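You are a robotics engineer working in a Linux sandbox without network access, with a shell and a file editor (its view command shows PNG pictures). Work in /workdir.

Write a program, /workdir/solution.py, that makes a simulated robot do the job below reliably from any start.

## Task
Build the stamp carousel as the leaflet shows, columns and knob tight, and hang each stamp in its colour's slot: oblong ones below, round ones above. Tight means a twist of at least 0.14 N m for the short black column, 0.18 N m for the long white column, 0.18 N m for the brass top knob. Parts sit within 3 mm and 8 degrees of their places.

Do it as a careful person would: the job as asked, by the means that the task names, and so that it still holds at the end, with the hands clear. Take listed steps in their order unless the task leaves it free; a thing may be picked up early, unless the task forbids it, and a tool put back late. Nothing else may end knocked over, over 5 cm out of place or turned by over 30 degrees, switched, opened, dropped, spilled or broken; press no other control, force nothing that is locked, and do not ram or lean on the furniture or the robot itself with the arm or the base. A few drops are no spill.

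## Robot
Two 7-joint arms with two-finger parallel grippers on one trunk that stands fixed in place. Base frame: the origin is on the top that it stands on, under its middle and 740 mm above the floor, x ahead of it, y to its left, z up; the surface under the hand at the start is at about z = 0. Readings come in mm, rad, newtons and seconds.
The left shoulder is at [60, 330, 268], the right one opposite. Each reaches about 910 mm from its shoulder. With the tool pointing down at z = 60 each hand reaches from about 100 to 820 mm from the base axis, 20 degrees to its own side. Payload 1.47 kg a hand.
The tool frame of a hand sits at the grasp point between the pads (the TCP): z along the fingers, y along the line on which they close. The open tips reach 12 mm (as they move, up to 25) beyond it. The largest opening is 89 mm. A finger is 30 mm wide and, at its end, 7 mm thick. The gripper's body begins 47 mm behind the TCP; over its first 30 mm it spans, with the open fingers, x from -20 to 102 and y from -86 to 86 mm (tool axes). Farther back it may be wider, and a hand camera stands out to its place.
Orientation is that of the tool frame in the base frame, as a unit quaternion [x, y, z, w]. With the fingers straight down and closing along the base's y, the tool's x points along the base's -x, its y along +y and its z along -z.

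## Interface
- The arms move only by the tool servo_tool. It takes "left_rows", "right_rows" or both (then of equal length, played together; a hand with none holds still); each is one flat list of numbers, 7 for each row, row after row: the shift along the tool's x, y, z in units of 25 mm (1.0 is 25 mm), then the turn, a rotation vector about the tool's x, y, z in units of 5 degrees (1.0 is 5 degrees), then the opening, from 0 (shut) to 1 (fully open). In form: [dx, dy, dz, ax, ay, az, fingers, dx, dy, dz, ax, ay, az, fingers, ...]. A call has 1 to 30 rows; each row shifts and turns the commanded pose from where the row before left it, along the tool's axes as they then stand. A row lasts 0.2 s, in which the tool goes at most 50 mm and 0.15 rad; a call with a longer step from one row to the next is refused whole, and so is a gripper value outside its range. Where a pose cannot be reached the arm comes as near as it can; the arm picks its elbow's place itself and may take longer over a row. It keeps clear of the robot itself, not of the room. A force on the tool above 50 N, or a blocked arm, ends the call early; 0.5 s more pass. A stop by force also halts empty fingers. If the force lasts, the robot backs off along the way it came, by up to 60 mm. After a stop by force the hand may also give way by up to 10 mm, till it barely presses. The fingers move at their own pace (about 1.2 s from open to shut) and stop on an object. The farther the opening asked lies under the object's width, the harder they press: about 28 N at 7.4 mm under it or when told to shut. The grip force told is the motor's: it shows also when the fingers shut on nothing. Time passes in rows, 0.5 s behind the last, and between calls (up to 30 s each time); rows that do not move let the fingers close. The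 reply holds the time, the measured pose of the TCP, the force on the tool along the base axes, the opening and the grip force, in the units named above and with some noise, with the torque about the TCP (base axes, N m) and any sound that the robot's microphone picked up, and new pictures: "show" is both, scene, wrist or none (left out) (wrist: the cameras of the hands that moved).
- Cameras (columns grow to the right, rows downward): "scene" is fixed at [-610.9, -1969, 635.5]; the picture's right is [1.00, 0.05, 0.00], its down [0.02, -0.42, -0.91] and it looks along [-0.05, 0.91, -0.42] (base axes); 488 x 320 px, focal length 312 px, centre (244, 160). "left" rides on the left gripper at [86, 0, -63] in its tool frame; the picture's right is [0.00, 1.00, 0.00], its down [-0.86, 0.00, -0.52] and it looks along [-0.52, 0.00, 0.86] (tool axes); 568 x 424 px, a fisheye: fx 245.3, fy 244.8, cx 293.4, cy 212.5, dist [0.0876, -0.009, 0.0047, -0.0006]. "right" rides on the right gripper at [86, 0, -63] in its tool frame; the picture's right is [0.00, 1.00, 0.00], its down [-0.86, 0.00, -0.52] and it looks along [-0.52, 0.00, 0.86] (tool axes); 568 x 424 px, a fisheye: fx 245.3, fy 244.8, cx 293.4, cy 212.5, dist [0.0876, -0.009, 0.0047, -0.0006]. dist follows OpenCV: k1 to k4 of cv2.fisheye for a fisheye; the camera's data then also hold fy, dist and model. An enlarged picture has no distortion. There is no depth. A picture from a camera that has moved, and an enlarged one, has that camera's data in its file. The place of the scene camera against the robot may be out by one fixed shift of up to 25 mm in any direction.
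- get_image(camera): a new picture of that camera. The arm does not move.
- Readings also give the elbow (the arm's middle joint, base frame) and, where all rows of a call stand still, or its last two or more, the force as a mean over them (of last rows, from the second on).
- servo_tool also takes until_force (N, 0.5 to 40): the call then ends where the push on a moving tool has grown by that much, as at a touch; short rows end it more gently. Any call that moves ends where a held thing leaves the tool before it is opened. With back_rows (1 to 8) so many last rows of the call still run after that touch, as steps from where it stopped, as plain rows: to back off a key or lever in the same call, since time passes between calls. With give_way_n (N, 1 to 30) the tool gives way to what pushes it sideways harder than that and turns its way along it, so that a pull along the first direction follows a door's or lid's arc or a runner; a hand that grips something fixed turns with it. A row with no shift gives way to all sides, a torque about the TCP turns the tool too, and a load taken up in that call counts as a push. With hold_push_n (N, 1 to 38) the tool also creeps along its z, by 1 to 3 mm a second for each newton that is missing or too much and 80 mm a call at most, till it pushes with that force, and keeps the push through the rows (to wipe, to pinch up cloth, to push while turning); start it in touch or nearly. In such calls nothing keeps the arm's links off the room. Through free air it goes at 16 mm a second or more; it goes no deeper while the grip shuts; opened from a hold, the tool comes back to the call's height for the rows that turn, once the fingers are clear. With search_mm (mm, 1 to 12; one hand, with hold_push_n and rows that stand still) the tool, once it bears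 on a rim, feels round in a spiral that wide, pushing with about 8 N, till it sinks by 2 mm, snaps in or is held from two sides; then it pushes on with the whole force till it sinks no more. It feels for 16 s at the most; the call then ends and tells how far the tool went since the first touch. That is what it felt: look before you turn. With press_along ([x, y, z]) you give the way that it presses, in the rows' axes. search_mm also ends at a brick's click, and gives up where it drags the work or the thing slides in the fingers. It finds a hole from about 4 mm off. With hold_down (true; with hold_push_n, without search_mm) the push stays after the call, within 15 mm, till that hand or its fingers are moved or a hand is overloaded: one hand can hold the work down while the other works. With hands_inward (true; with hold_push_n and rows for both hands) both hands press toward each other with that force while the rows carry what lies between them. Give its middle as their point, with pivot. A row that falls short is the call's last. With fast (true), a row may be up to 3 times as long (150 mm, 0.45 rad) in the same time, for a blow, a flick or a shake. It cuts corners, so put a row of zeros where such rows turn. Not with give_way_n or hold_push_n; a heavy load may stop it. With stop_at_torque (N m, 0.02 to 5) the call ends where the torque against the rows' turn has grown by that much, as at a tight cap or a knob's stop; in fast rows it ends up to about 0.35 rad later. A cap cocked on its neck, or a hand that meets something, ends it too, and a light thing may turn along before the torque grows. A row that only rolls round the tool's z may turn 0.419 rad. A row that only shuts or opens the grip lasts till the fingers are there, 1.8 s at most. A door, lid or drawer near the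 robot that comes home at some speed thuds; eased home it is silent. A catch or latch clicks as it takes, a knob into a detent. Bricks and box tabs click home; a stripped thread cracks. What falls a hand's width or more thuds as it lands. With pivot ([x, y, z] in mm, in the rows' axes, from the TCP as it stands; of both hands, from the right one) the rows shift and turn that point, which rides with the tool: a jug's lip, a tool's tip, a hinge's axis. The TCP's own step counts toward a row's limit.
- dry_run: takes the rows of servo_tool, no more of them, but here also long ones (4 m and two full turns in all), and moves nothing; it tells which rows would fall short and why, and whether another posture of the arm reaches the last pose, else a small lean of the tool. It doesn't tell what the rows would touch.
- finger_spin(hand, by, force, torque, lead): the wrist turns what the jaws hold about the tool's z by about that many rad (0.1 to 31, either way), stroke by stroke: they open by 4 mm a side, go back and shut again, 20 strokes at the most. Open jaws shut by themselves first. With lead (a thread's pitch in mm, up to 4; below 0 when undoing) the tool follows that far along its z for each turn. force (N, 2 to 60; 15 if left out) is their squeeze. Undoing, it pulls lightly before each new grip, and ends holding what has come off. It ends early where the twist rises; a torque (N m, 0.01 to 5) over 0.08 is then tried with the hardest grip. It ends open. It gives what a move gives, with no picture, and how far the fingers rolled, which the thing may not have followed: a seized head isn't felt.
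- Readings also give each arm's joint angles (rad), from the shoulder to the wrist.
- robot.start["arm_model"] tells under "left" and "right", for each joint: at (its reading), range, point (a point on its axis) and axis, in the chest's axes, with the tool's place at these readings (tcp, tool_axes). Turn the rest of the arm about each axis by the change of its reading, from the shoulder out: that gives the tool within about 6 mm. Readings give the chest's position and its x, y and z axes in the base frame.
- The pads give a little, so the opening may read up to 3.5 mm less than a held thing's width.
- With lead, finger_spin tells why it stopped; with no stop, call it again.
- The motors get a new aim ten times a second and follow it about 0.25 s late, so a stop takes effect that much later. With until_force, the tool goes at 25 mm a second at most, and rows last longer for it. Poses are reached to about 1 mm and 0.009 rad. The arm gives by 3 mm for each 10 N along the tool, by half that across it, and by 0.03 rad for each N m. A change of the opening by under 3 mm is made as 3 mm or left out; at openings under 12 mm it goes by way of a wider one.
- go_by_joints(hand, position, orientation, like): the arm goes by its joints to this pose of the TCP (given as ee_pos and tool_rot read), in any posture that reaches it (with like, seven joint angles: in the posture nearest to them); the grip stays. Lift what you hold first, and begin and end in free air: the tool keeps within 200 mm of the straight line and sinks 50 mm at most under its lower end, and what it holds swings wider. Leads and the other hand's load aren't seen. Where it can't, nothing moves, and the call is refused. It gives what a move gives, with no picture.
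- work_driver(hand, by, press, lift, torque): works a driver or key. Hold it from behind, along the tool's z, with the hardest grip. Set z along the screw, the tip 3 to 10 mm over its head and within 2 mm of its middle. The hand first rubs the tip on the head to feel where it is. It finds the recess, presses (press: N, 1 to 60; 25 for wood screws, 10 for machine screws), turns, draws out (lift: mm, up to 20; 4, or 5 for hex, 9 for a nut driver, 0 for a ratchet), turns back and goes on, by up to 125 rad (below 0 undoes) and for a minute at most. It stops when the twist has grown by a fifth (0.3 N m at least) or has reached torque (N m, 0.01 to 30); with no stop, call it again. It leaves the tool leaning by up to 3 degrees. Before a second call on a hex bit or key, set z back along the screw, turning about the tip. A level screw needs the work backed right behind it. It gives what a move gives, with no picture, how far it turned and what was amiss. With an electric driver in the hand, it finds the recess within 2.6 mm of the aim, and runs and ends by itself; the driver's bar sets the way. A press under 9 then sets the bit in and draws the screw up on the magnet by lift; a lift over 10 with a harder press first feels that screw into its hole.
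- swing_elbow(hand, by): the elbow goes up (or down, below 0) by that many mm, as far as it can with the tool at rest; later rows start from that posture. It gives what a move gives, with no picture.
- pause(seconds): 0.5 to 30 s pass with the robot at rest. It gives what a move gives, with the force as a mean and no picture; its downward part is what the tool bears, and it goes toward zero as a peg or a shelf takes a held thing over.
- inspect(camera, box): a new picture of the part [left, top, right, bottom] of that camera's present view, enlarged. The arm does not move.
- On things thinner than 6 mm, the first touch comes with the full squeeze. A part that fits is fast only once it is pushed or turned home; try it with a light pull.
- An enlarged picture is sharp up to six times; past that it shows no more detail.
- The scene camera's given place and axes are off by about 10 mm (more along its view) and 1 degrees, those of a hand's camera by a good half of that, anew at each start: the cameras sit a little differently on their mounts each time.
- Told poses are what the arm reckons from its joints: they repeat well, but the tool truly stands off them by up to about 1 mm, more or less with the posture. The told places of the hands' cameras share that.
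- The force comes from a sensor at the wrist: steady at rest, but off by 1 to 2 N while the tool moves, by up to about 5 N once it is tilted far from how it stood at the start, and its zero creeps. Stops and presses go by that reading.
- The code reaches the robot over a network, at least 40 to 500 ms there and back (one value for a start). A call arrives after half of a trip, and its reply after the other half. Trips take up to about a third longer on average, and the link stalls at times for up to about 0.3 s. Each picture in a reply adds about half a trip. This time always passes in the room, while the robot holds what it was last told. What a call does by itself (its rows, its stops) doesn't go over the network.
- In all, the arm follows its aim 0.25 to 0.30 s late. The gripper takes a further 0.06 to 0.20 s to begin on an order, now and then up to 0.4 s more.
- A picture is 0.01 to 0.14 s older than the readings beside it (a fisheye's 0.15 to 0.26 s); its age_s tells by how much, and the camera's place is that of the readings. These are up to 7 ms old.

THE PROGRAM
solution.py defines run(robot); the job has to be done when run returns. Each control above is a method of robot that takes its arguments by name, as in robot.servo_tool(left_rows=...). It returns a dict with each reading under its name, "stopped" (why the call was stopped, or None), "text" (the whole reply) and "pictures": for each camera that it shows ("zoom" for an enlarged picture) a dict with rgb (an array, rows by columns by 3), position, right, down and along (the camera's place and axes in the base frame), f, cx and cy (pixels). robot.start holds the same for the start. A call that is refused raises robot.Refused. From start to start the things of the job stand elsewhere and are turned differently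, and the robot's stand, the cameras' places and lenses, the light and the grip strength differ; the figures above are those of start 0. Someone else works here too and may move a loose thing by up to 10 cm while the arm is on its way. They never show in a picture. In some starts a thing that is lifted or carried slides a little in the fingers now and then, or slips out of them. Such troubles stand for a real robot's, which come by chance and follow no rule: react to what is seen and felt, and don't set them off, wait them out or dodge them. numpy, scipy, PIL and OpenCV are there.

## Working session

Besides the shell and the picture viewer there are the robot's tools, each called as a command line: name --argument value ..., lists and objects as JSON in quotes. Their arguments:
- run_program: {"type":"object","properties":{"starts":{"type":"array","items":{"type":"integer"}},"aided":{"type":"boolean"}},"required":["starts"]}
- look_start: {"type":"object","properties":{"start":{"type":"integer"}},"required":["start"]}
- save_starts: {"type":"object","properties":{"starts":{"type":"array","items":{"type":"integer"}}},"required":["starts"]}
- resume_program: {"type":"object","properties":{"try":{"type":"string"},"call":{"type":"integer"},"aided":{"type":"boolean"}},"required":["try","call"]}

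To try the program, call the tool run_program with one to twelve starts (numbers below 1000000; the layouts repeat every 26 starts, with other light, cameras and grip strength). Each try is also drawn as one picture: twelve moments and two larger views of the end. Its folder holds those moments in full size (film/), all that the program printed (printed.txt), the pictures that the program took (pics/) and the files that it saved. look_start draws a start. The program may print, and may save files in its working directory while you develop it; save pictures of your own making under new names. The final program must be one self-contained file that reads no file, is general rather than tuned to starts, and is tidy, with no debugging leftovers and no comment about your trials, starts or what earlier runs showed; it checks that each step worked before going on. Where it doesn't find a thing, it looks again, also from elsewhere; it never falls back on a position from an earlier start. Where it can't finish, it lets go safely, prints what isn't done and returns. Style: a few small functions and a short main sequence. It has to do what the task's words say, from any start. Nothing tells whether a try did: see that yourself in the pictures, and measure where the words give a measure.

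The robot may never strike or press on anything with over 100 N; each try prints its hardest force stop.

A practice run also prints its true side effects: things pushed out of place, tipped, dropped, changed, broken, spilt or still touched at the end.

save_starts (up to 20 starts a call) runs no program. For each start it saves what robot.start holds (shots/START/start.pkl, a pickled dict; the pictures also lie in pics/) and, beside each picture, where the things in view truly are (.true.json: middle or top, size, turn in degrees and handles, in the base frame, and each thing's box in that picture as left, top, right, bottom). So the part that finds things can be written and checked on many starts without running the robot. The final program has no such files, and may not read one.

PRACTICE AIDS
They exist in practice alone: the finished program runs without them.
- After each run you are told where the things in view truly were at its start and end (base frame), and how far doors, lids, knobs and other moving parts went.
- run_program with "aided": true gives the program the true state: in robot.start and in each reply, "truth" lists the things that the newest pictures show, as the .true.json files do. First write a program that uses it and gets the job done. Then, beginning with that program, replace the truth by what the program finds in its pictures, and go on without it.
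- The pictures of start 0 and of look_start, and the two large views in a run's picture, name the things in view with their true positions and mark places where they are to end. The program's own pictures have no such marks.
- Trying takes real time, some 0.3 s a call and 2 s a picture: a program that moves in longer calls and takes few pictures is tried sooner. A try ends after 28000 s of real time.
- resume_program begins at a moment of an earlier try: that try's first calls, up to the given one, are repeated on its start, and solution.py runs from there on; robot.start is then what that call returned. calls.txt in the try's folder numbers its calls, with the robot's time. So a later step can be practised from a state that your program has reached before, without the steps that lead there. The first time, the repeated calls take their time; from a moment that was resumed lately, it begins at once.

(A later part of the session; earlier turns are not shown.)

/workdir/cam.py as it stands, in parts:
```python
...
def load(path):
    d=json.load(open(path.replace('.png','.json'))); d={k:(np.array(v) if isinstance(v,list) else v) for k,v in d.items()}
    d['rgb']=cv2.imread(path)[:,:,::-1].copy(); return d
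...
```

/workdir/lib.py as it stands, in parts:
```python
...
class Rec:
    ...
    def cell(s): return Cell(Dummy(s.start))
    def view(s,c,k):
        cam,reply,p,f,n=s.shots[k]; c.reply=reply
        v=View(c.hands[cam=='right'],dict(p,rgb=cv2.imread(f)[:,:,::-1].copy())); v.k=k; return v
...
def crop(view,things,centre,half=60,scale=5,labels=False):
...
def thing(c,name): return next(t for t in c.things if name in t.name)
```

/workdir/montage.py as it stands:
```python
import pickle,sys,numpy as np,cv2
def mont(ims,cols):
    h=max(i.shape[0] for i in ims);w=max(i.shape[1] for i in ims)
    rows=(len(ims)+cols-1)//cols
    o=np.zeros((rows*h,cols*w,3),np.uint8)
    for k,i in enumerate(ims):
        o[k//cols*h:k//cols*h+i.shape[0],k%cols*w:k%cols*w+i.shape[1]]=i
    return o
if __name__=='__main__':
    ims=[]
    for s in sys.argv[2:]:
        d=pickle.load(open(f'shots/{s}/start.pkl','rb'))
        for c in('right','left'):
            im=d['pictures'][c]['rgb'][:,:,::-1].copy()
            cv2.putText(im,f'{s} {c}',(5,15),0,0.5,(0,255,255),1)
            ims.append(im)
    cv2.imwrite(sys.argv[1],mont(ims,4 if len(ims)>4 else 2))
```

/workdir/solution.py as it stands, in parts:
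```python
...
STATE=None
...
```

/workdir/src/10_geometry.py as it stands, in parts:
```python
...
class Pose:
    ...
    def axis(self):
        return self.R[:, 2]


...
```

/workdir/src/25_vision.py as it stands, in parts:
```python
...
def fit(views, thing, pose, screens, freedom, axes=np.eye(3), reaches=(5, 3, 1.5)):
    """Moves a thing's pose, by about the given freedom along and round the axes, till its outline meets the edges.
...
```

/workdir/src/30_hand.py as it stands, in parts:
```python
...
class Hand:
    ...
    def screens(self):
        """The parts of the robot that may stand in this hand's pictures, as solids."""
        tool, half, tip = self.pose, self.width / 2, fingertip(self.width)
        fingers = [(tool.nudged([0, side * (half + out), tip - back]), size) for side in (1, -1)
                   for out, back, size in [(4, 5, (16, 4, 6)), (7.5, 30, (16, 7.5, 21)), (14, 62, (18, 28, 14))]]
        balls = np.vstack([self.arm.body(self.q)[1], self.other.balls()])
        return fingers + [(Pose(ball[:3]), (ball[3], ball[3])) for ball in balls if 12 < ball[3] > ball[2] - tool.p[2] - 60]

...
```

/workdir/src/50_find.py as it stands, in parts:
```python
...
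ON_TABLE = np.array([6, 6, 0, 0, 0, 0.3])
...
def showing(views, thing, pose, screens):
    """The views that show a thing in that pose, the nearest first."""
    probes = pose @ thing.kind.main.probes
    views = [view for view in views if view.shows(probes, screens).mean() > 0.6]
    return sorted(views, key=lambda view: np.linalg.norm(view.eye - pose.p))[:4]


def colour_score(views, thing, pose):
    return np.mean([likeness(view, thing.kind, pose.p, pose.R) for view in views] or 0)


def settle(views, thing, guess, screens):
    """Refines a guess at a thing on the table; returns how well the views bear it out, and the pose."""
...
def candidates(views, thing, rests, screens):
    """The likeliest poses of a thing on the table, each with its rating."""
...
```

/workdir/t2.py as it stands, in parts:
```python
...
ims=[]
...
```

```bash
cd /workdir && cat > lg.sh <<'E'
# lg.sh RUN from to : compact call log
awk -v a=$2 -v b=$3 '{ if ($1 ~ /^[0-9]+$/) n=$1; if (n>=a && n<=b) print }' runs/$1/log.txt | grep -v "get_image\|STATE" | sed 's/{position: [^}]*}//; s/servo_tool //; s/go_by_joints/go/; s/until_force/uf/; s/stopped in row \([0-9]*\) ([a-z]* hand): TOUCH.*/TOUCH\1/; s/: /:/g; s/press_along[^]]*]//; s/,d:\[0.0,0.0,0.0\]//' | if [ -z "$T" ]; then sed 's/ T\[[^]]*\]//'; else cat; fi | cut -c1-${W:-170}
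E
sh lg.sh 022_start6 177 180; sh lg.sh 022_start6 262 306 | grep -v "^[0-9]* [0-9.]* go"
```

```text
177 450.8 L {n:4,d:[-0.0,-0.0,-85.0],o:0} p[447.8,111.5,111.2] F[-0.3,-0.6,-1.6] w25.7
# == set_down long white column left
REFUSED go ['left'] {'position':[265.4, 265.9, 111.3]} [-0.61, -1.3, 1.0, 2.97, 0.97, 1.4, 0.14] it found no way there; nothing moved
178 453.3 go L  p[326.3,163.4,184.2] F[-0.2,-0.9,-1.6] w25.7 dq0.01 j[-0.12,-0.61,0.58,2.63,0.48,1.07,0.75]
REFUSED go ['left'] {'position':[265.4, 265.9, 111.3]} [-0.61, -1.3, 1.0, 2.97, 0.97, 1.4, 0.14] it found no way there; nothing moved
179 455.2 go L  p[286.2,203.5,156.1] F[-0.2,-0.9,-1.3] w25.7 dq0.03 j[-0.33,-0.93,0.76,2.8,0.7,1.21,0.47]
REFUSED go ['left'] {'position':[265.4, 265.9, 111.3]} [-0.61, -1.3, 1.0, 2.97, 0.97, 1.4, 0.14] it found no way there; nothing moved
180 457.0 go L  p[274.0,231.0,134.4] F[-0.1,-0.8,-1.3] w25.7 dq0.04 j[-0.43,-1.08,0.85,2.89,0.8,1.27,0.34]
REFUSED go ['left'] {'position':[265.4, 265.9, 111.3]} [-0.61, -1.3, 1.0, 2.97, 0.97, 1.4, 0.14] it found no way there; nothing moved
# !! Trying again:the left arm finds no way.
# == back_off 
262 717.4 R {n:1,o:0} p[425.1,-229.1,68.9] F[0.0,0.0,0.5] w22.0
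263 719.1 R {n:4,d:[0.0,0.0,-85.0],o:0} p[424.9,-229.2,154.2] F[-0.5,0.0,-0.1] w22.0
# == seat orange oblong stamp right
# fit check_hold orange oblong stamp q0.73 d[-0.6  0.1  0.8] w[-0.1 -0.7 -0.2] at[ 324.  -109.5   90.6]
# fit check_carousel large disc q0.71 d[0.4 0.4 0. ] w[ 0.   0.  -0.7] at[319.   10.7  86. ]
267 729.6 R {n:1,d:[-0.1,1.2,0.0],o:0,w:[-0.0,-0.0,1.0]} p[321.2,-109.0,160.5] F[0.1,0.0,0.1] w22.0
268 731.9 R {uf:3,n:2,d:[-12.6,3.3,31.0],o:0} p[320.7,-95.5,129.4] F[0.1,0.1,0.4] w22.0
269 734.1 R {uf:3,n:2,d:[-30.0,7.9,0.0],o:0} p[320.1,-64.8,128.7] F[0.1,-0.1,0.3] w22.0
270 736.1 R {uf:2.5,n:5,d:[-4.8,1.3,0.0],o:0} p[320.0,-62.1,128.8] F[-0.2,-0.6,0.1] w22.0 TOUCH5
271 737.2 R {n:1,d:[0.5,-0.1,-0.0],o:0} p[320.1,-62.1,128.9] F[-0.1,-0.6,0.1] w22.0
272 739.7 R {uf:2,n:7,d:[-0.0,-0.0,15.5],o:0} p[320.0,-62.0,116.5] F[0.0,-0.2,0.9] w22.0 TOUCH7
273 741.3 R {n:1,o:31} p[320.0,-62.1,116.4] F[0.1,0.1,0.4] w30.4
# == check_seat orange oblong stamp
276 744.8 R {n:2,d:[-0.0,-0.0,-51.0],o:31} p[319.9,-62.7,166.9] F[-0.1,0.0,0.2] w30.4
# fit check_carousel large disc q0.74 d[ 0.4 -0.8  0. ] w[ 0.   0.  -1.5] at[319.4   9.8  86. ]
# fit find_on_carousel orange oblong stamp q0.52 d[ 0.2 -0.3 -0.3] w[ 0.2  2.5 -2.4] at[321.3 -61.2  45.8]
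# !! Trying again:the orange oblong stamp does not sit right.
# == back_off 
277 746.2 R {n:2,d:[0.0,-0.0,-40.0],o:31} p[319.8,-63.0,207.8] F[0.0,0.2,0.5] w30.4
# == take orange oblong stamp right at [321.3 -61.2  45.8] open 40 hold axis [0.04, -0.01, -1.0] d -15
278 747.8 R {n:1,o:40} p[320.0,-62.9,207.6] F[0.1,0.2,0.7] w39.7
# fit check_target orange oblong stamp q0.58 d[-0.  -0.2  0. ] w[-0.  -0.  -0.6] at[321.3 -61.4  45.8]
282 752.6 R {n:1,d:[0.2,-0.0,-0.0],o:40,w:[0.0,-0.0,1.0]} p[319.8,-61.1,155.7] F[0.0,-0.2,0.5] w39.7
283 755.1 R {uf:3,n:2,d:[0.0,0.0,41.0],o:40} p[319.7,-61.7,114.6] F[0.0,0.0,0.7] w39.7
# fit check_target orange oblong stamp q0.56 d[ 0.  -0.1  0. ] w[0.  0.  0.7] at[321.3 -61.5  45.8]
286 759.1 R {n:1,o:0} p[320.0,-61.4,116.5] F[1.4,-0.9,3.4] w22.0
287 760.4 R {n:2,d:[0.0,-0.0,-14.0],o:0} p[320.0,-61.7,128.7] F[0.9,-0.3,0.0] w22.0
288 762.4 R {n:5,d:[33.6,-10.0,-0.0],o:0} p[319.7,-96.6,128.5] F[0.1,0.0,-0.1] w22.0
289 764.4 R {n:5,d:[12.5,-3.7,-31.0],o:0} p[319.4,-109.9,159.3] F[-0.1,0.1,0.1] w22.0
# == seat orange oblong stamp right
# fit check_hold orange oblong stamp q0.74 d[-0.   0.2  0.4] w[0.5 1.3 0.7] at[ 320.1 -112.3   90.5]
# fit check_carousel large disc q0.73 d[-0.5  0.8  0. ] w[0.  0.  1.9] at[318.9  10.7  86. ]
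293 768.9 R {n:1,d:[-1.8,-3.1,-0.0],o:0,w:[0.0,-0.0,-2.0]} p[322.2,-106.9,161.4] F[0.0,-0.4,0.3] w22.0
294 771.2 R {uf:3,n:2,d:[-13.7,4.0,30.4],o:0} p[321.8,-93.6,130.5] F[0.1,-0.1,0.4] w22.0
295 773.4 R {uf:3,n:2,d:[-29.8,8.4,-1.3],o:0} p[320.5,-63.0,131.1] F[-0.1,-0.3,0.4] w22.0
296 775.6 R {uf:2.5,n:5,d:[-4.8,1.4,-0.2],o:0} p[320.3,-59.4,130.2] F[-0.1,-0.8,0.6] w22.0 TOUCH5
297 776.7 R {n:1,d:[0.5,-0.1,0.0],o:0} p[320.3,-59.4,130.2] F[0.0,-0.7,0.4] w22.0
298 779.3 R {uf:2,n:7,d:[-0.6,0.3,15.5],o:0} p[320.7,-60.0,116.8] F[0.1,-0.3,0.9] w22.0 TOUCH7
299 780.9 R {n:1,o:31} p[320.7,-60.0,116.7] F[0.0,-0.1,0.4] w30.4
# == check_seat orange oblong stamp
302 784.4 R {n:2,d:[0.0,0.0,-51.0],o:31} p[320.0,-57.6,167.9] F[0.1,-0.2,0.5] w30.4
# fit check_carousel large disc q0.75 d[ 0.3 -0.9  0. ] w[ 0.   0.  -1.3] at[319.2   9.7  86. ]
# fit find_on_carousel orange oblong stamp q0.61 d[-0.  -0.5 -0.4] w[0.2 0.9 1.9] at[322.  -62.5  45.6]
# real time 572
```

```bash
cd /workdir && T=1 W=230 sh lg.sh 022_start6 86 104 | grep -v "^# fit"
```

```text
86 175.0 R {n:1,o:0} p[247.3,-245.8,193.1] F[-0.6,1.5,2.0] T[0.18,-0.02,0.07] w26.0
87 176.5 L {n:1,o:48} p[249.6,-199.4,170.1] F[0.7,-1.5,-0.5] T[0.09,0.08,-0.07] w48.0
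88 178.0 L {n:2,d:[0.0,0.0,-60.0],o:48} p[249.7,-157.1,212.4] F[0.8,-1.7,-0.2] T[0.15,0.08,-0.07] w48.0
89 181.1 go L  p[441.9,109.9,320.2] F[0.1,-1.4,-0.3] T[0.14,0.0,0.03] w48.0 dq0.00 j[0.29,-0.41,0.02,2.35,0.66,0.92,0.79]
90 184.0 go L  p[271.4,474.5,356.3] F[-0.3,-0.2,0.1] T[0.01,-0.04,0.0] w48.0 dq0.02 j[-0.58,-0.75,-0.01,2.3,-0.0,1.59,0.0]
# == seat short black column right
91 186.9 go R  p[316.8,11.5,137.2] F[0.1,-0.3,0.1] T[0.04,0.02,-0.02] w26.0 dq0.07 j[0.85,-0.01,0.07,2.34,0.0,0.82,0.0]
94 190.3 R {n:1,d:[2.5,0.8,-3.5],o:0,w:[1.0,-2.0,0.0]} p[319.3,12.4,140.9] F[-0.2,-0.3,0.1] T[0.03,-0.03,-0.01] w26.0
95 192.4 R {uf:3,n:1,d:[0.9,6.5,28.0],o:0} p[324.0,8.6,112.9] F[-0.1,-0.2,0.2] T[0.03,-0.02,-0.01] w26.0
96 195.6 R {uf:3,n:12,d:[0.7,0.4,22.0],o:0} p[323.9,9.6,96.8] F[-0.3,-0.3,0.7] T[0.03,-0.01,-0.01] w26.0 TOUCH11
97 196.7 R {n:1,d:[-0.1,-0.1,-4.0],o:0} p[323.9,9.2,100.9] F[0.0,-0.3,0.0] T[0.04,0.0,-0.01] w26.0
98 197.9 R {n:1,d:[-0.0,-5.8,0.1],o:0} p[319.2,13.0,100.3] F[0.0,-0.3,0.1] T[0.05,0.01,-0.01] w26.0
99 199.9 R {uf:3,n:9,d:[0.4,0.2,13.0],o:0} p[319.1,12.7,95.8] F[-0.4,-0.6,0.1] T[0.02,0.01,0.0] w26.0 TOUCH6
100 206.8 R {hold_push_n:10,search_mm:5,,n:3,o:0} p[318.1,12.0,92.0] F[0.1,-0.5,0.8] T[0.03,-0.02,-0.02] w26.0 the right tool went since the first touch:[-1.5, -1.3, -3.5] stopped in row 3 (right hand):it sank and bears again, or 
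101 272.1 finger_spin R {by:31,force:15,torque:0.22000000000000003,lead:1.25} p[318.5,12.3,89.4] F[-0.1,-0.3,0.2] T[0.04,-0.01,-0.01] w38.8 j[0.7,0.1,0.22,2.36,-0.03,0.71,2.64] fingers rolled:18.326 strokes:7
102 317.5 finger_spin R {by:31,force:15,torque:0.22000000000000003,lead:1.25} p[318.7,12.4,88.2] F[-0.3,-0.5,0.2] T[0.06,-0.04,0.0] w38.8 j[0.5,0.12,0.42,2.35,-0.06,0.72,0.05] fingers rolled:6.458 strokes:5 stopped:the twist at th
103 318.7 R {n:1,o:39} p[318.7,12.4,88.2] F[-0.2,-0.3,0.3] T[0.04,-0.03,-0.01] w38.8
104 320.2 R {n:1,o:0} p[318.7,12.4,88.2] F[-0.2,-0.5,0.4] T[0.07,-0.01,-0.01] w25.7
```

```bash
cd /workdir && cat >> lib.py <<'E'
def load_state(c,s):
    U=lambda p: None if p is None else Pose(p[0],np.array(p[1]))
    c.middle=np.array(s['middle'])
    for t,(a,b,d,e,f) in zip(c.things,s['things']): t.pose,t.last_seen,t.seated,t.tight,t.label=U(a),U(b),d,e,f
    for h,(a,b,tc,d,e,f,g,i) in zip(c.hands,s['hands']):
        h.bias,h.mount,h.table_colour,h.aim,h.opening,h.load,h.hold,h.rest=np.array(a),np.array(b),np.float32(tc),U(d),e,f and c.things[f],U(g),np.array(i)
def states(run): return pickle.load(open(sorted(glob.glob(f'/workdir/runs/{run}'))[-1]+'/states.pkl','rb'))
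def surveyed(run):
    r=Rec(run); c=r.cell(); S=states(run); n=min(k for k in S if isinstance(k,int)); load_state(c,S[n]); poses=[t.pose for t in c.things]
    for t in c.things[1:]: t.pose=None
    vs=[r.view(c,k) for k in range(len(r.shots)) if r.shots[k][4]<=n]
    for t,p in zip(c.things,poses): t.pose=p
    return r,c,vs
def fits(run):
    "yields (caller, thing, before, after, q, view) for the close fits of a run"
    r=Rec(run); c=r.cell()
    for k,v in states(run).items():
        if not isinstance(k,int):
            load_state(c,v[7]); yield k[0],v[1],thing(c,v[2]),Pose(v[3][0],np.array(v[3][1])),Pose(v[4][0],np.array(v[4][1])),v[5],(lambda k=v[6]-1:r.view(c,k)),c
E
cat > t13.py <<'E'
from lib import *
r,c,vs=surveyed('022_start6'); t=thing(c,'short'); p0=t.pose; sc=c.screens(t)
good=p0+[3,-3.5,0]; ims=[]
for v in showing(vs,t,good,sc):
    p,q=fit([v],t,good,sc,ON_TABLE); print(v.k,v.hand.name,np.linalg.norm(v.eye-p.p).round(),'%.2f'%q,p.p,'%.2f'%colour_score([v],t,p)); ims.append(crop(v,[(t,good)],good@[0,0,40],40,4,True))
print(settle(vs,t,good,sc)[0],settle(vs,t,good,sc)[1].p)
cv2.imwrite('v/a.png',mont(ims,2))
print([ (round(a,2),b.p.round().tolist(),b.axis.round(2).tolist()) for a,b in candidates(vs,t,t.kind.rests[:1],sc)])
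print([h.mount[:3] for h in c.hands],c.hands[1].bias)
E
python3 t13.py
```

```text
6 left 213.0 0.65 [299.7 188.3  13. ] 0.97
18 right 220.0 0.62 [302.4 188.   13. ] 0.92
16 right 227.0 0.67 [298.8 187.2  13. ] 0.95
8 left 229.0 0.60 [303.8 187.8  13. ] 0.93
0.5233792683566345 [300.7 189.5  13. ]
[(np.float64(0.44), [297.0, 195.0, 13.0], [0.52, -0.85, 0.0]), (np.float64(0.32), [333.0, 136.0, 13.0], [-0.52, 0.86, 0.0]), (np.float64(0.3), [341.0, 121.0, 13.0], [-0.51, 0.86, 0.0]), (np.float64(0.15), [314.0, 168.0, 13.0], [-0.49, 0.87, 0.0]), (np.float64(0.17), [311.0, 168.0, 13.0], [-0.03, 1.0, 0.0])]
[array([-4.6, -1.7,  1.7]), array([ 1.8, -6.3,  1.2])] [-1.4  1.8  0. ]
```

```bash
cd /workdir && ls && wc -l src/* && cat src/00_head.py src/10_geometry.py src/15_things.py
```

```text
ba.py
body.py
bx.py
bx.sh
cam.py
devlog.py
exp_base.py
kin.py
lg.sh
lib.py
lib0.py
lib1.py
m2.py
meas.py
mock.py
montage.py
pics
room0.py
runs
shots
show.py
solution.py
src
start0
t1.py
t10.py
t11.py
t12.py
t13.py
t2.py
t3.py
t3b.py
t4.py
t5.py
t6.py
t7.py
t8.py
t9.py
t_kin.py
topview.py
v
vis0.py
   12 src/00_head.py
  140 src/10_geometry.py
  130 src/15_things.py
   88 src/20_arm.py
  227 src/25_vision.py
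  217 src/30_hand.py
   77 src/40_cell.py
  292 src/50_find.py
  166 src/60_plan.py
  188 src/70_steps.py
   67 src/80_main.py
 1604 total
from contextlib import suppress
from functools import lru_cache
from itertools import product

import cv2
import numpy as np
from scipy.optimize import least_squares
from scipy.sparse.csgraph import dijkstra
from scipy.spatial.distance import cdist
from scipy.spatial.transform import Rotation


# ---------------------------------------------------------------- geometry

X, Y, Z = np.eye(3)
RANDOM = np.random.default_rng(0)


class Trouble(Exception):
    """A step did not work out and has to be planned anew."""


class NoWay(Trouble):
    """An arm cannot get to a posture."""


def turn(axis, angle):
    x, y, z = axis
    k = np.array([[0, -z, y], [z, 0, -x], [-y, x, 0]])
    return np.eye(3) + np.sin(angle) * k + (1 - np.cos(angle)) * k @ k


def rotvec(matrix):
    return Rotation.from_matrix(matrix).as_rotvec()


def from_rotvec(vector):
    return Rotation.from_rotvec(vector).as_matrix()


def unit(v):
    return v / (np.linalg.norm(v, axis=-1, keepdims=True) + 1e-12)


def heading(angle):
    return np.array([np.cos(angle), np.sin(angle), 0.0])


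def circle(count):
    return np.array([heading(2 * np.pi * k / count) for k in range(count)])


def bearing(v):
    return np.arctan2(v[1], v[0])


def wrap(angle, period=2 * np.pi):
    return (angle + period / 2) % period - period / 2


def frame(z, x):
    """Axes with the given z, and an x as near as can be to the given one."""
    y = unit(np.cross(z, x))
    return np.stack([np.cross(y, unit(z)), y, unit(z)], 1)


def down(yaw):
    """Tool axes with the fingers straight down and the camera toward yaw."""
    return frame(-Z, heading(yaw))


class Pose:
    def __init__(self, p=(0, 0, 0), R=np.eye(3)):
        self.p, self.R = np.array(p, float), R

    def __matmul__(self, other):
        if isinstance(other, Pose):
            return Pose(self.p + self.R @ other.p, self.R @ other.R)
        return np.asarray(other) @ self.R.T + self.p

    def __add__(self, shift):
        return Pose(self.p + shift, self.R)

    def __sub__(self, shift):
        return Pose(self.p - shift, self.R)

    def inverse(self):
        return Pose(-self.R.T @ self.p, self.R.T)

    def nudged(self, shift, spin=(0, 0, 0)):
        """Shifted along and turned about its own axes."""
        return self @ Pose(shift, from_rotvec(spin))

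    @property
    def yaw(self):
        return bearing(self.R[:, 0])

    @property
    def axis(self):
        return self.R[:, 2]


def upright(position, yaw=0.0):
    return Pose(position, turn(Z, yaw))


def apart(a, b):
    """The distance between two points as seen from above."""
    return np.hypot(*(a - b)[:2])


class Solids:
    """Boxes and cylinders, each given as (pose, half sizes); a cylinder has two: radius and half length."""

    def __init__(self, items):
        self.p = np.array([pose.p for pose, _ in items])[:, None]
        self.R = np.array([pose.R for pose, _ in items])
        self.half = np.array([[h[0], h[-2] if len(h) == 3 else 1e6, h[-1]] for _, h in items])[:, None]
        self.round = np.array([len(h) == 2 for _, h in items])[:, None]

    def gap(self, balls):
        """The distance of each ball (x, y, z, radius) from the nearest solid."""
        local = np.abs((balls[:, :3] - self.p) @ self.R)
        local[..., 0] = np.where(self.round, np.hypot(local[..., 0], local[..., 1]), local[..., 0])
        out = local - self.half
        distance = np.linalg.norm(np.maximum(out, 0), axis=2) + np.minimum(out.max(2), 0)
        return distance.min(0) - balls[:, 3]

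    def hide(self, points, eye):
        """For each solid and point, whether the solid stands between the point and the eye."""
        start, way = (eye - self.p) @ self.R, (points - eye) @ self.R + 1e-9
        middle, spread = -start / way, self.half / np.abs(way)
        first, last = (middle - spread).max(2), (middle + spread).min(2)
        square = (way[..., :2] ** 2).sum(2)
        middle = -(start[..., :2] * way[..., :2]).sum(2) / square
        spread = middle ** 2 + (self.half[..., 0] ** 2 - (start[..., :2] ** 2).sum(2)) / square
        spread = np.where(self.round, np.sqrt(np.maximum(spread, 0)), np.inf)
        return np.minimum(np.minimum(last, middle + spread), 0.997) > np.maximum(np.maximum(first, middle - spread), 0)


def ball_gap(a, b):
    return (cdist(a[:, :3], b[:, :3]) - a[:, 3:] - b[:, 3]).min()


def ball_row(a, b, radius, count):
    return np.c_[np.linspace(a, b, count), np.full(count, radius)]


def placed(pose, balls):
    return np.c_[pose @ balls[:, :3], balls[:, 3]]


# ---------------------------------------------------------------- the things of the job

LOWER_COLOURS = 'red', 'orange', 'yellow', 'green', 'teal', 'blue', 'purple', 'black'
UPPER_COLOURS = 'red', 'white', 'green', 'yellow', 'blue', 'black'
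LYING = frame(X, Z)


class Part:
    """A convex piece of a thing, in the thing's frame."""

    def __init__(self, colour, corners, is_round=True):
        self.colour, self.corners = colour, corners
        low, high = corners.min(0), corners.max(0)
        self.middle, half = (low + high) / 2, (high - low) / 2
        self.half = half[::2] if is_round else half
        spread = corners[np.linspace(0, len(corners) - 1, 19).astype(int)] - self.middle
        self.probes = self.middle + np.vstack([0.75 * spread, 0.35 * spread[::4]])


def turned(colour, *profile, at=0):
    """A part of round section, from its (radius, height) pairs."""
    ring = circle(48 if profile[0][0] > 40 else 24)
    return Part(colour, at + np.vstack([radius * ring + height * Z for radius, height in profile]))


class Kind:
    """A thing's shape, standing on its origin with z up, and how it is gripped."""

    def __init__(self, parts, main, tips, width, marks=(), sides=(), rests=(Pose(),), turns=1):
        self.parts, self.marks, self.main = parts, list(marks), parts[main]
        self.telling = {0, main, len(parts)} | {k for k, part in enumerate(parts) if part.colour == 'steel'}
        self.labelled = len(parts[0].half) == 3
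        self.tips, self.width = tips, width  # from above: the fingertips' height and what they close on
        self.sides = sides  # the heights at which it can be taken from the side
        self.rests, self.turns = rests, turns  # how it may lie on the table, the usual way first
        self.height = max(part.corners[:, 2].max() for part in parts)
        self.radius = max(np.hypot(*part.corners[:, :2].T).max() for part in parts)
        self.balls = np.vstack([covering(part) for part in parts])


def covering(part):
    """Balls that fill out a part, for keeping it clear of things while it is carried."""
    half = part.half
    if len(half) == 3:
        return np.array([[x, y, part.middle[2], half[2]] for x in (-4, 4) for y in np.linspace(-14, 14, 4)])
    if half[0] > 40:
        return np.array([[*(r * heading(a) + part.middle), 4] for r in (half[0] - 4, 0.6 * half[0])
                         for a in np.linspace(0, 2 * np.pi, 32, endpoint=False)])
    radius = min(half)
    if half[0] > 1.2 * radius:
        return np.array([[*((half[0] - radius) * heading(a) + part.middle), radius] for a in np.arange(6) * np.pi / 3])
    end = (half[1] - radius) * Z
    return ball_row(part.middle - end, part.middle + end, radius, int(end[2] / radius * 1.5) + 2)


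def column_kind(colour, length):
    parts = [turned(colour, (13.1, 0), (13.1, length)), turned('steel', (4, length), (4, length + 24))]
    return Kind(parts, 0, length - 24, 26, sides=[at for at in (14, 21, 6, 0, 30, 37) if at < length - 40],
                rests=[Pose(13 * Z, LYING), Pose()])


def disc_kind(radius, colours):
    slots = {colour: 2 * np.pi * k / len(colours) for k, colour in enumerate(colours)}
    dots = [turned(colour, (7.2, 3.1), (7.2, 3.2), at=(radius - 37) * heading(a)) for colour, a in slots.items()]
    kind = Kind([turned('grey', (radius, 0), (radius, 3)), turned('grey', (15.8, 3), (15.8, 15))], 0, 5.5, 31,
                marks=dots, turns=48)
    kind.slots, kind.hook = slots, radius - 18.5  # where a stamp hangs
    return kind


def stamp_kind(colour, oblong):
    """The label of an oblong stamp faces its x."""
    if oblong:
        block = Part('wood', np.array([(x, y, z) for x in (-9.8, 9.8) for y in (-21, 21) for z in (0, 15.)]), False)
        lying = [Pose(10 * Z, LYING), Pose(21 * Z, turn(Y, 0.2) @ frame(X, Y))]
    else:
        block, lying = turned('wood', (13.5, 0), (13.5, 15)), [Pose(13.5 * Z, turn(Y, 0.05) @ LYING)]
    head = turned(colour, (5, 40), (8.5, 42), (10.3, 45), (11, 50), (11, 56), (10, 60), (7.5, 63.3), (3.5, 65))
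    return Kind([block, turned(colour, (4.3, 15), (4.3, 40)), head], 2, 44, 22, sides=(10, 4, 16), rests=[Pose(), *lying],
                turns=24 if oblong else 1)


BASE = Kind([turned('black', (75, 0), (75, 9)), turned('black', (16, 12), (16, 24)),
             turned('steel', (4, 24), (4, 33))], 0, 0, 0)
KNOB = Kind([turned('yellow', (12, 0), (12, 10)), turned('yellow', (16, 10), (16, 24), (12, 30))], 1, 11, 32,
            sides=(-6,), rests=[Pose(), Pose(16 * Z, LYING)])


class Thing:
    def __init__(self, name, kind, support=None, seat=Pose(), twist=0.0, keyed=False):
        self.name, self.kind = name, kind
        self.support, self.seat = support, seat  # what it belongs on, and its pose in that thing's frame
        self.twist, self.keyed = twist, keyed  # the twist that it must hold, and whether it must face a given way
        self.hangs = seat.p[2] < 0
        self.pose, self.last_seen = None, None  # the pose is None while it is lost or held
        self.seated, self.tight = support is None, not twist
        self.label = 0.0  # how sure it is that an oblong stamp's label is where its pose says

    @property
    def place(self):
        return self.support.pose @ self.seat

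    @property
    def mounted(self):
        """Whether it is on the carousel, well seated or not."""
        return self.pose.p[2] > 22.5

    def rests_on(self, other):
        return self is other or bool(self.support and self.support.rests_on(other))

    def solids(self, pose=None):
        return [((pose or self.pose) @ Pose(part.middle), part.half) for part in self.kind.parts]


def stamps_for(disc, oblong):
    return [Thing(f'{colour} {"oblong" if oblong else "round"} stamp', stamp_kind(colour, oblong), disc,
                  upright(disc.kind.hook * heading(angle) - 40 * Z, angle), keyed=oblong)
            for colour, angle in disc.kind.slots.items()]


def job_list(base):
    """The things to be fitted, in the leaflet's order."""
    short = Thing('short black column', column_kind('black', 62), base, Pose(24 * Z), twist=0.14)
    large = Thing('large disc', disc_kind(91.5, LOWER_COLOURS), base, Pose(86 * Z))
    long = Thing('long white column', column_kind('white', 74), large, Pose(16 * Z), twist=0.18)
    small = Thing('small disc', disc_kind(66.5, UPPER_COLOURS), large, Pose(90 * Z), keyed=True)
    knob = Thing('brass knob', KNOB, small, Pose(16 * Z), twist=0.18)
    return [short, large, long, *stamps_for(large, True), small, knob, *stamps_for(small, False)]
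```

```bash
cd /workdir && cat src/20_arm.py src/25_vision.py
```

```text
# ---------------------------------------------------------------- the arms

FULL_OPENING = 88.8
JOINT_MARGIN = 0.04


def fingertip(opening):
    """How far the fingertips reach beyond the TCP."""
    return np.sqrt(55 ** 2 - (opening / 2 - 9.5) ** 2) - 30


@lru_cache(None)
def hand_balls(opening):
    """Balls that cover the gripper and its camera, in the tool frame."""
    tip, half, balls = fingertip(opening), opening / 2, []
    for side in (1, -1):
        balls += [(x, side * (half + 3.5), tip - 4, 4) for x in (-11, -4, 4, 11)]
        balls += [(x, side * (half + 6.5), tip - z, 7) for x in (-8, 0, 8) for z in (15, 26, 37)]
        balls += [(0, side * (half + 7), tip - 48, 14), (0, side * (half + 25), tip - 60, 13),
                  (0, side * (41 + 0.38 * opening), -40 - 0.26 * opening, 13),
                  (0, side * 32, -69, 23), (0, side * 17, -102, 38), (82, side * 9, -68, 22)]
    return np.array(balls + [(0, 0, -69, 23), (0, 0, -135, 42), (55, 0, -105, 28), (84, 0, -92, 26)], float)


class Kinematics:
    def __init__(self, model, chest):
        self.at, self.limits = np.array(model['at']), np.array(model['range'])
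        self.points, self.axes = np.array(model['point']) + chest, unit(np.array(model['axis']))
        self.tool = Pose(np.array(model['tcp']) + chest, np.array(model['tool_axes']).T)
        self.shoulder = self.points[0]

    def chain(self, q):
        """The tool's pose, and a point on and the direction of each joint's axis."""
        R, shift, points, axes = np.eye(3), np.zeros(3), [], []
        for point, axis, angle in zip(self.points, self.axes, q - self.at):
            points.append(R @ point + shift)
            axes.append(R @ axis)
            R = R @ turn(axis, angle)
            shift = points[-1] - R @ point
        return Pose(shift, R) @ self.tool, np.array(points), np.array(axes)

    def allows(self, q):
        return (q > self.limits[:, 0] + JOINT_MARGIN).all() and (q < self.limits[:, 1] - JOINT_MARGIN).all()

    def solve(self, pose, seed):
        """Joint angles near the seed, with its third joint kept, that reach the pose; None if there are none."""
        q, free = np.array(seed, float), [0, 1, 3, 4, 5, 6]
        for _ in range(25):
            tool, points, axes = self.chain(q)
            error = np.r_[(pose.p - tool.p) / 300, rotvec(pose.R @ tool.R.T)]
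            if np.abs(error).max() < 1e-3:
                q = wrap(q - self.limits.mean(1)) + self.limits.mean(1)
                return q if self.allows(q) else None
            jacobian = np.c_[np.cross(axes, tool.p - points) / 300, axes].T[:, free]
            step = np.linalg.solve(jacobian.T @ jacobian + 1e-4 * np.eye(6), jacobian.T @ error)
            q[free] += step * min(1, 0.7 / np.abs(step).max())
        return None

    def postures(self, pose):
        """Postures that reach the pose, the one with the elbow straight above first."""
        wrist = pose @ [0, 0, -240] - self.shoulder
        reach, sense = np.hypot(*wrist[:2]), self.axes[0, 2]
        for swivel in (0, 0.5, -0.5, 1.0, -1.0) if 170 < reach and np.linalg.norm(wrist) < 740 else ():
            q = np.array([sense * bearing(wrist) - swivel, (reach - 480) / 380, swivel, 2.2, 0, 0.9, 0])
            q[6] = -sense * bearing(self.chain(q)[0].R.T @ pose.R[:, 0])
            q = self.solve(pose, q)
            if q is not None:
                yield q

    def folded(self, facing, roll=0, lean=0.75):
        """The posture with the hand drawn in and up toward that bearing, fingers down."""
        return np.array([self.axes[0, 2] * facing, -lean, 0, 2.3, 0, 0.84 + lean, roll])

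    def body(self, q):
        """The tool's pose, balls round the arm's near part and balls round its far part."""
        tool, points, axes = self.chain(q)
        shoulder, elbow, wrist = points[1], points[3], points[4]
        along = axes[4] * np.sign(axes[4] @ (wrist - elbow))
        near = [ball_row(shoulder * [1, 1, 0] + 30 * Z, shoulder, 55, 6),
                ball_row(shoulder - 45 * axes[1], shoulder + 45 * axes[1], 56, 2),
                ball_row(0.7 * shoulder + 0.3 * points[2], points[2], 58, 4)]
        far = [ball_row(elbow - 45 * axes[3], elbow + 45 * axes[3], 56, 2),
               ball_row(wrist - 300 * along, wrist - 60 * along, 52, 5),
               ball_row(wrist - 40 * axes[5], wrist + 40 * axes[5], 48, 2),
               ball_row(tool @ [0, 0, -250], tool @ [0, 0, -175], 46, 3)]
        return tool, np.vstack(near), np.vstack(far)


# ---------------------------------------------------------------- seeing

HUES = {  # logs of red over green and of blue over both, against the table's colour; pale and full shades
    'table': [(0, 0), (-0.04, 0.15), (0.02, -0.1)], 'wood': [(0.13, -0.22), (0.22, -0.42)],
    'red': [(0.5, -0.25), (0.95, -0.55)], 'orange': [(0.46, -0.72), (0.58, -1.2)],
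    'yellow': [(0.12, -0.75), (0.18, -1.25)], 'green': [(-0.4, -0.06), (-0.75, -0.15)],
    'teal': [(-0.5, 0.35), (-1.05, 0.67)], 'blue': [(-0.17, 0.6), (-0.42, 1.0)],
    'purple': [(0.22, 0.35), (0.43, 0.62)]}
BITS = {name: 1 << k for k, name in enumerate([*HUES, 'black', 'grey', 'white', 'steel'])}


def hues(rgb):
    red, green, blue = np.moveaxis(np.log(rgb + 0.06), -1, 0)
    return red - green, blue - (red + green) / 2, np.maximum(np.maximum(red, green), blue) - 0.06


def name_colours(rgb):
    """For each pixel, the bits of the colours that it may have; the picture is given in units of the table's colour."""
    warm, cool, light = hues(cv2.GaussianBlur(rgb, (0, 0), 0.7))
    codes = np.array([BITS[name] for name, shades in HUES.items() for _ in shades], np.uint16)
    bits = codes[np.argmin([(warm - a) ** 2 + (cool - b) ** 2 for shades in HUES.values() for a, b in shades], 0)]
    cool = cool - 0.08 * light
    bare = ((np.abs(warm) < 0.05) & (np.abs(cool) < 0.035) & (light > -0.8)).astype(np.float32)
    light = light - cv2.blur(light * bare, (91, 91)) / (cv2.blur(bare, (91, 91)) + 0.05)
    plain = bits == BITS['table']
    bits[plain] = 0
    for name, rule in dict(table=(cool < 0.05) & (light > -0.9), black=(light - 1.5 * cool < -0.66) & (light < -0.35),
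                           grey=(cool > 0.075) & (light > -0.7), steel=(cool > 0.04) | (light < -0.5),
                           white=(light + 7 * cool > 0.36) & (light > -0.35)).items():
        bits[plain & rule] |= BITS[name]
    return bits


class View:
    """A picture of a hand's camera."""

    def __init__(self, hand, picture):
        self.hand, self.picture = hand, picture
        self.told_axes = np.array([picture['right'], picture['down'], picture['along']], float)
        self.focal, self.centre = np.array([[picture['f'], picture['fy']], [picture['cx'], picture['cy']]])
        self.rgb, self.robot = picture['rgb'], Solids(hand.screens())
        pixels = np.mgrid[4:self.rgb.shape[1]:8, 4:self.rgb.shape[0]:8].reshape(2, -1).T
        pixels = pixels[self.shows_table(pixels, hand.cell.screens())]
        if len(pixels) > 60:
            samples = self.rgb[pixels[:, 1], pixels[:, 0]].astype(float)
            samples = samples[samples.max(1) > 0.6 * np.percentile(samples.max(1), 80)]
            warm, cool, _ = hues(samples / 120)
            typical = np.argsort(cool)[len(cool) // 6:len(cool) // 3]
            alike = np.hypot(warm - np.median(warm[typical]), cool - np.median(cool[typical]))
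            hand.table_colour = np.median(samples[alike <= max(0.05, alike.min())], 0).astype(np.float32)
        self.table_colour = hand.table_colour
        self.bits = name_colours(self.rgb / self.table_colour)

    @property
    def eye(self):
        return self.picture['position'] - self.hand.bias + self.hand.mount[:3] @ self.told_axes

    @property
    def axes(self):
        return cv2.Rodrigues(self.hand.mount[3:])[0] @ self.told_axes

    def bend(self, angle):
        (a, b, c, d), square = self.picture['dist'], angle ** 2
        return 1 + square * (a + square * (b + square * (c + square * d)))

    def project(self, points):
        local = (points - self.eye) @ self.axes.T
        off = np.hypot(local[..., :1], local[..., 1:2]) + 1e-9
        angle = np.minimum(np.arctan2(off, local[..., 2:]), 1.7)
        return local[..., :2] * (angle * self.bend(angle) / off) * self.focal + self.centre

    def on_plane(self, pixels, height):
        flat = (pixels - self.centre) / self.focal
        angle = off = np.hypot(flat[:, :1], flat[:, 1:]) + 1e-9
        for _ in range(8):
            angle = off / self.bend(angle)
        rays = np.c_[flat / off * np.sin(angle), np.cos(angle)] @ self.axes
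        return self.eye + rays * (height - self.eye[2]) / np.minimum(rays[:, 2:], -1e-3)

    def framed(self, pixels):
        """Whether pixels lie within the lens's circle and above the gripper's body."""
        height, width = self.rgb.shape[:2]
        u, v = pixels[..., 0], pixels[..., 1]
        return ((u > 3) & (u < width - 4) & (v > 3) & (v < 0.87 * height)
                & (np.hypot(u - self.centre[0], v - self.centre[1]) < 0.48 * width))

    def shows(self, points, screens):
        seen = self.framed(self.project(points))
        for solids in (self.robot, screens):
            if seen.any():
                seen[seen] = ~solids.hide(points[seen], self.eye).any(0)
        return seen

    def shows_table(self, pixels, screens):
        points = self.on_plane(pixels, 0.5)
        clear = self.hand.cell.on_table(points)
        clear[clear] = self.shows(points[clear], screens)
        return clear

    def has(self, pixels, colour):
        u, v = np.moveaxis(np.rint(pixels).astype(int), -1, 0)
        return self.bits[v.clip(0, self.bits.shape[0] - 1), u.clip(0, self.bits.shape[1] - 1)] & BITS[colour] > 0

    def outline(self, corners):
        """Points on the outline of a convex body, their pixels and the outward normals there."""
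        middle, eye = corners.mean(0), self.eye
        local = (corners - eye) @ frame(middle - eye, self.axes[1] + 0.01)
        flat = local[:, :2] / np.maximum(local[:, 2:], 1)
        hull = cv2.convexHull(np.float32(1000 * flat), returnPoints=False)[:, 0]
        hull = np.r_[hull, hull[0]]
        run = np.r_[0, np.cumsum(np.linalg.norm(np.diff(self.project(corners[hull]), axis=0), axis=1))]
        count = int(np.clip(run[-1] / 4, 12, 90))
        at = (np.arange(count) + np.array([[0.5], [0.4], [0.6]])) / count * run[-1]
        points = np.stack([np.interp(at, run, corners[hull, k]) for k in range(3)], 2)
        pixels, before, after = self.project(points)
        normals = unit((after - before)[:, ::-1] * [1, -1])
        normals *= np.sign(((pixels - self.project(middle)) * normals).sum(1, keepdims=True))
        return points[0], pixels, normals

    def edges(self, pixels, normals, colour, reach):
        """How far along each normal the edge of that colour lies, and how well it looks the part."""
        steps = np.arange(-2 * reach - 4, 2 * reach + 5) / 2
        lines = np.float32(pixels[:, None] + steps[:, None] * normals[:, None])
        shades = cv2.remap(self.rgb, lines[..., 0], lines[..., 1], cv2.INTER_CUBIC).astype(float)
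        slope = np.linalg.norm(shades[:, 4:] - shades[:, :-4], axis=2)
        match = self.has(lines, colour)
        inside, outside = match[:, :-8] | match[:, 1:-7], ~match[:, 8:]
        before, here, after = slope[:, 1:-3], slope[:, 2:-2], slope[:, 3:-1]
        contrast = here / (shades[:, 4:-4].sum(2) / 3 + 25) * (here >= before) * (here >= after)
        merit = np.sqrt(contrast) * (0.35 + inside) * (0.7 + outside) * np.exp(-0.7 * (steps[4:-4] / reach) ** 2)
        best = np.arange(len(pixels)), merit.argmax(1)
        shift = (before - after)[best] / ((before - 2 * here + after)[best] - 1e-6)
        return (steps[4:-4][best[1]] + shift.clip(-2, 2) / 4,
                (contrast[best] > 0.06) * (0.4 + 0.6 * inside[best]) * (0.6 + 0.4 * outside[best]))


class Trace:
    """The edges that a view shows near the outline of a thing in a supposed pose."""

    def __init__(self, view, thing, pose, screens, reach):
        kind, own, found = thing.kind, Solids(thing.solids(pose)), []
        self.view, self.scale = view, view.picture['f'] / np.linalg.norm(pose @ kind.main.middle - view.eye)
        for index, part in enumerate(kind.parts + kind.marks):
            points, pixels, normals = view.outline(pose @ part.corners)
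            seen = view.shows(points, screens) & ~own.hide(points, view.eye)[np.arange(len(kind.parts)) != index].any(0)
            off, merit = view.edges(pixels, normals, part.colour, int(np.clip(reach * self.scale, 2, 14)))
            found.append(np.c_[pose.inverse() @ points, normals, pixels + off[:, None] * normals, merit,
                               np.full(len(off), min(index, len(kind.parts)))][seen])
        found = np.vstack(found)
        self.points, self.normals, self.pixels = found[:, :3], found[:, 3:5], found[:, 5:7]
        self.merit, self.part = found[:, 7], found[:, 8]

    def misses(self, pose):
        return ((self.view.project(pose @ self.points) - self.pixels) * self.normals).sum(1)

    def agreement(self, pose):
        return self.merit * np.exp(-(self.misses(pose) / (1.1 + 0.7 * self.scale)) ** 2)


def fit(views, thing, pose, screens, freedom, axes=np.eye(3), reaches=(5, 3, 1.5)):
    """Moves a thing's pose, by about the given freedom along and round the axes, till its outline meets the edges.
    Returns the pose and the share of the outline that is borne out."""
    pivot, state = Pose(pose @ thing.kind.main.middle, axes), np.zeros(6)
    local = pivot.inverse() @ pose

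    def moved(x):
        return pivot.nudged((x * freedom)[:3], (x * freedom)[3:]) @ local

    for reach in reaches:
        traces = [Trace(view, thing, moved(state), screens, reach) for view in views]
        weight = np.concatenate([trace.merit for trace in traces])
        if weight.sum() < 6:
            return pose, 0.0
        for _ in range(4):
            trials = [np.concatenate([trace.misses(trial) for trace in traces])
                      for trial in map(moved, state + 1e-3 * np.eye(7, 6, -1))]
            slopes = (np.array(trials[1:]) - trials[0]) / 1e-3
            pull = slopes * weight / (1 + (trials[0] / (0.3 * reach + 0.3)) ** 2)
            state = state - np.linalg.solve(pull @ slopes.T + np.eye(6), pull @ trials[0] + state)
    pose = moved(state)
    agreement = np.concatenate([trace.agreement(pose) for trace in traces])
    part = np.concatenate([trace.part for trace in traces])
    shares = [agreement[part == k].mean() for k in thing.kind.telling if (part == k).sum() > 4]
    return pose, (agreement.mean() + min(shares, default=0)) / 2 * min(1, len(part) / 25)


def likeness(view, kind, origins, axes):
    """For many poses at once, how much of a thing's inside has the right colour."""
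    score, weight = 0, 0
    for part in kind.parts + kind.marks:
        probes = part.probes[::1 if part in kind.parts else 8]
        pixels = view.project(origins[..., None, :] + probes @ np.swapaxes(axes, -1, -2))
        shaded = 'table' if part.colour == 'white' else kind.main.colour
        match = np.maximum(view.has(pixels, part.colour), 0.4 * view.has(pixels, shaded))
        share = 0.3 if min(part.half) < 4.5 and part is not kind.main else 1
        score, weight = score + share * np.where(view.framed(pixels), match, 0.5).mean(-1), weight + share
    return score / weight


def guesses(view, thing, rest, screens):
    """The likeliest poses for a thing resting that way on the table, each with its score."""
    kind, middle = thing.kind, rest @ thing.kind.main.middle
    pixels = np.argwhere(view.bits[::2, ::2] & BITS[kind.main.colour])[:, ::-1] * 2
    step = np.clip(kind.main.half[0] / 8, 3.5, 7)
    spots, first = np.unique(np.rint(view.on_plane(pixels, middle[2])[:, :2] / step) @ [1, 1j], return_index=True)
    spots = np.c_[spots.real * step, spots.imag * step, np.full(len(spots), middle[2])]
    spots = spots[view.shows_table(pixels[first], screens) & (np.linalg.norm(spots - view.eye, axis=1) < 750)]
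    if len(spots) == 0:
        return []
    rings = np.multiply.outer([0.65 * kind.main.half[0], kind.main.half[0] + 12], circle(8))
    pixels = view.project(spots[:, None, None] + rings)
    inside, outside = np.where(view.framed(pixels), view.has(pixels, kind.main.colour), 0.6).mean(2).T
    order = np.argsort(outside - 2 * inside)
    spots = spots[order[((inside > 0.55) & (outside < 0.7))[order]][:150]]
    count = kind.turns if rest.axis[2] > 0.9 else 24
    axes = np.array([turn(Z, bearing(way)) @ rest.R for way in circle(count)])
    origins = spots[:, None] - axes @ kind.main.middle
    scores, best = likeness(view, kind, origins, axes), []
    while len(best) < 3 and scores.max(initial=0) > 0.55:
        spot, way = np.unravel_index(scores.argmax(), scores.shape)
        near = np.linalg.norm(spots - spots[spot], axis=1) < 1.5 * kind.main.half[0] + 8
        middle = np.average(origins[near, way], 0, np.exp(40 * scores[near, way]))
        best.append((scores[spot, way], Pose(middle, axes[way])))
        scores[near] = 0
    return best
```

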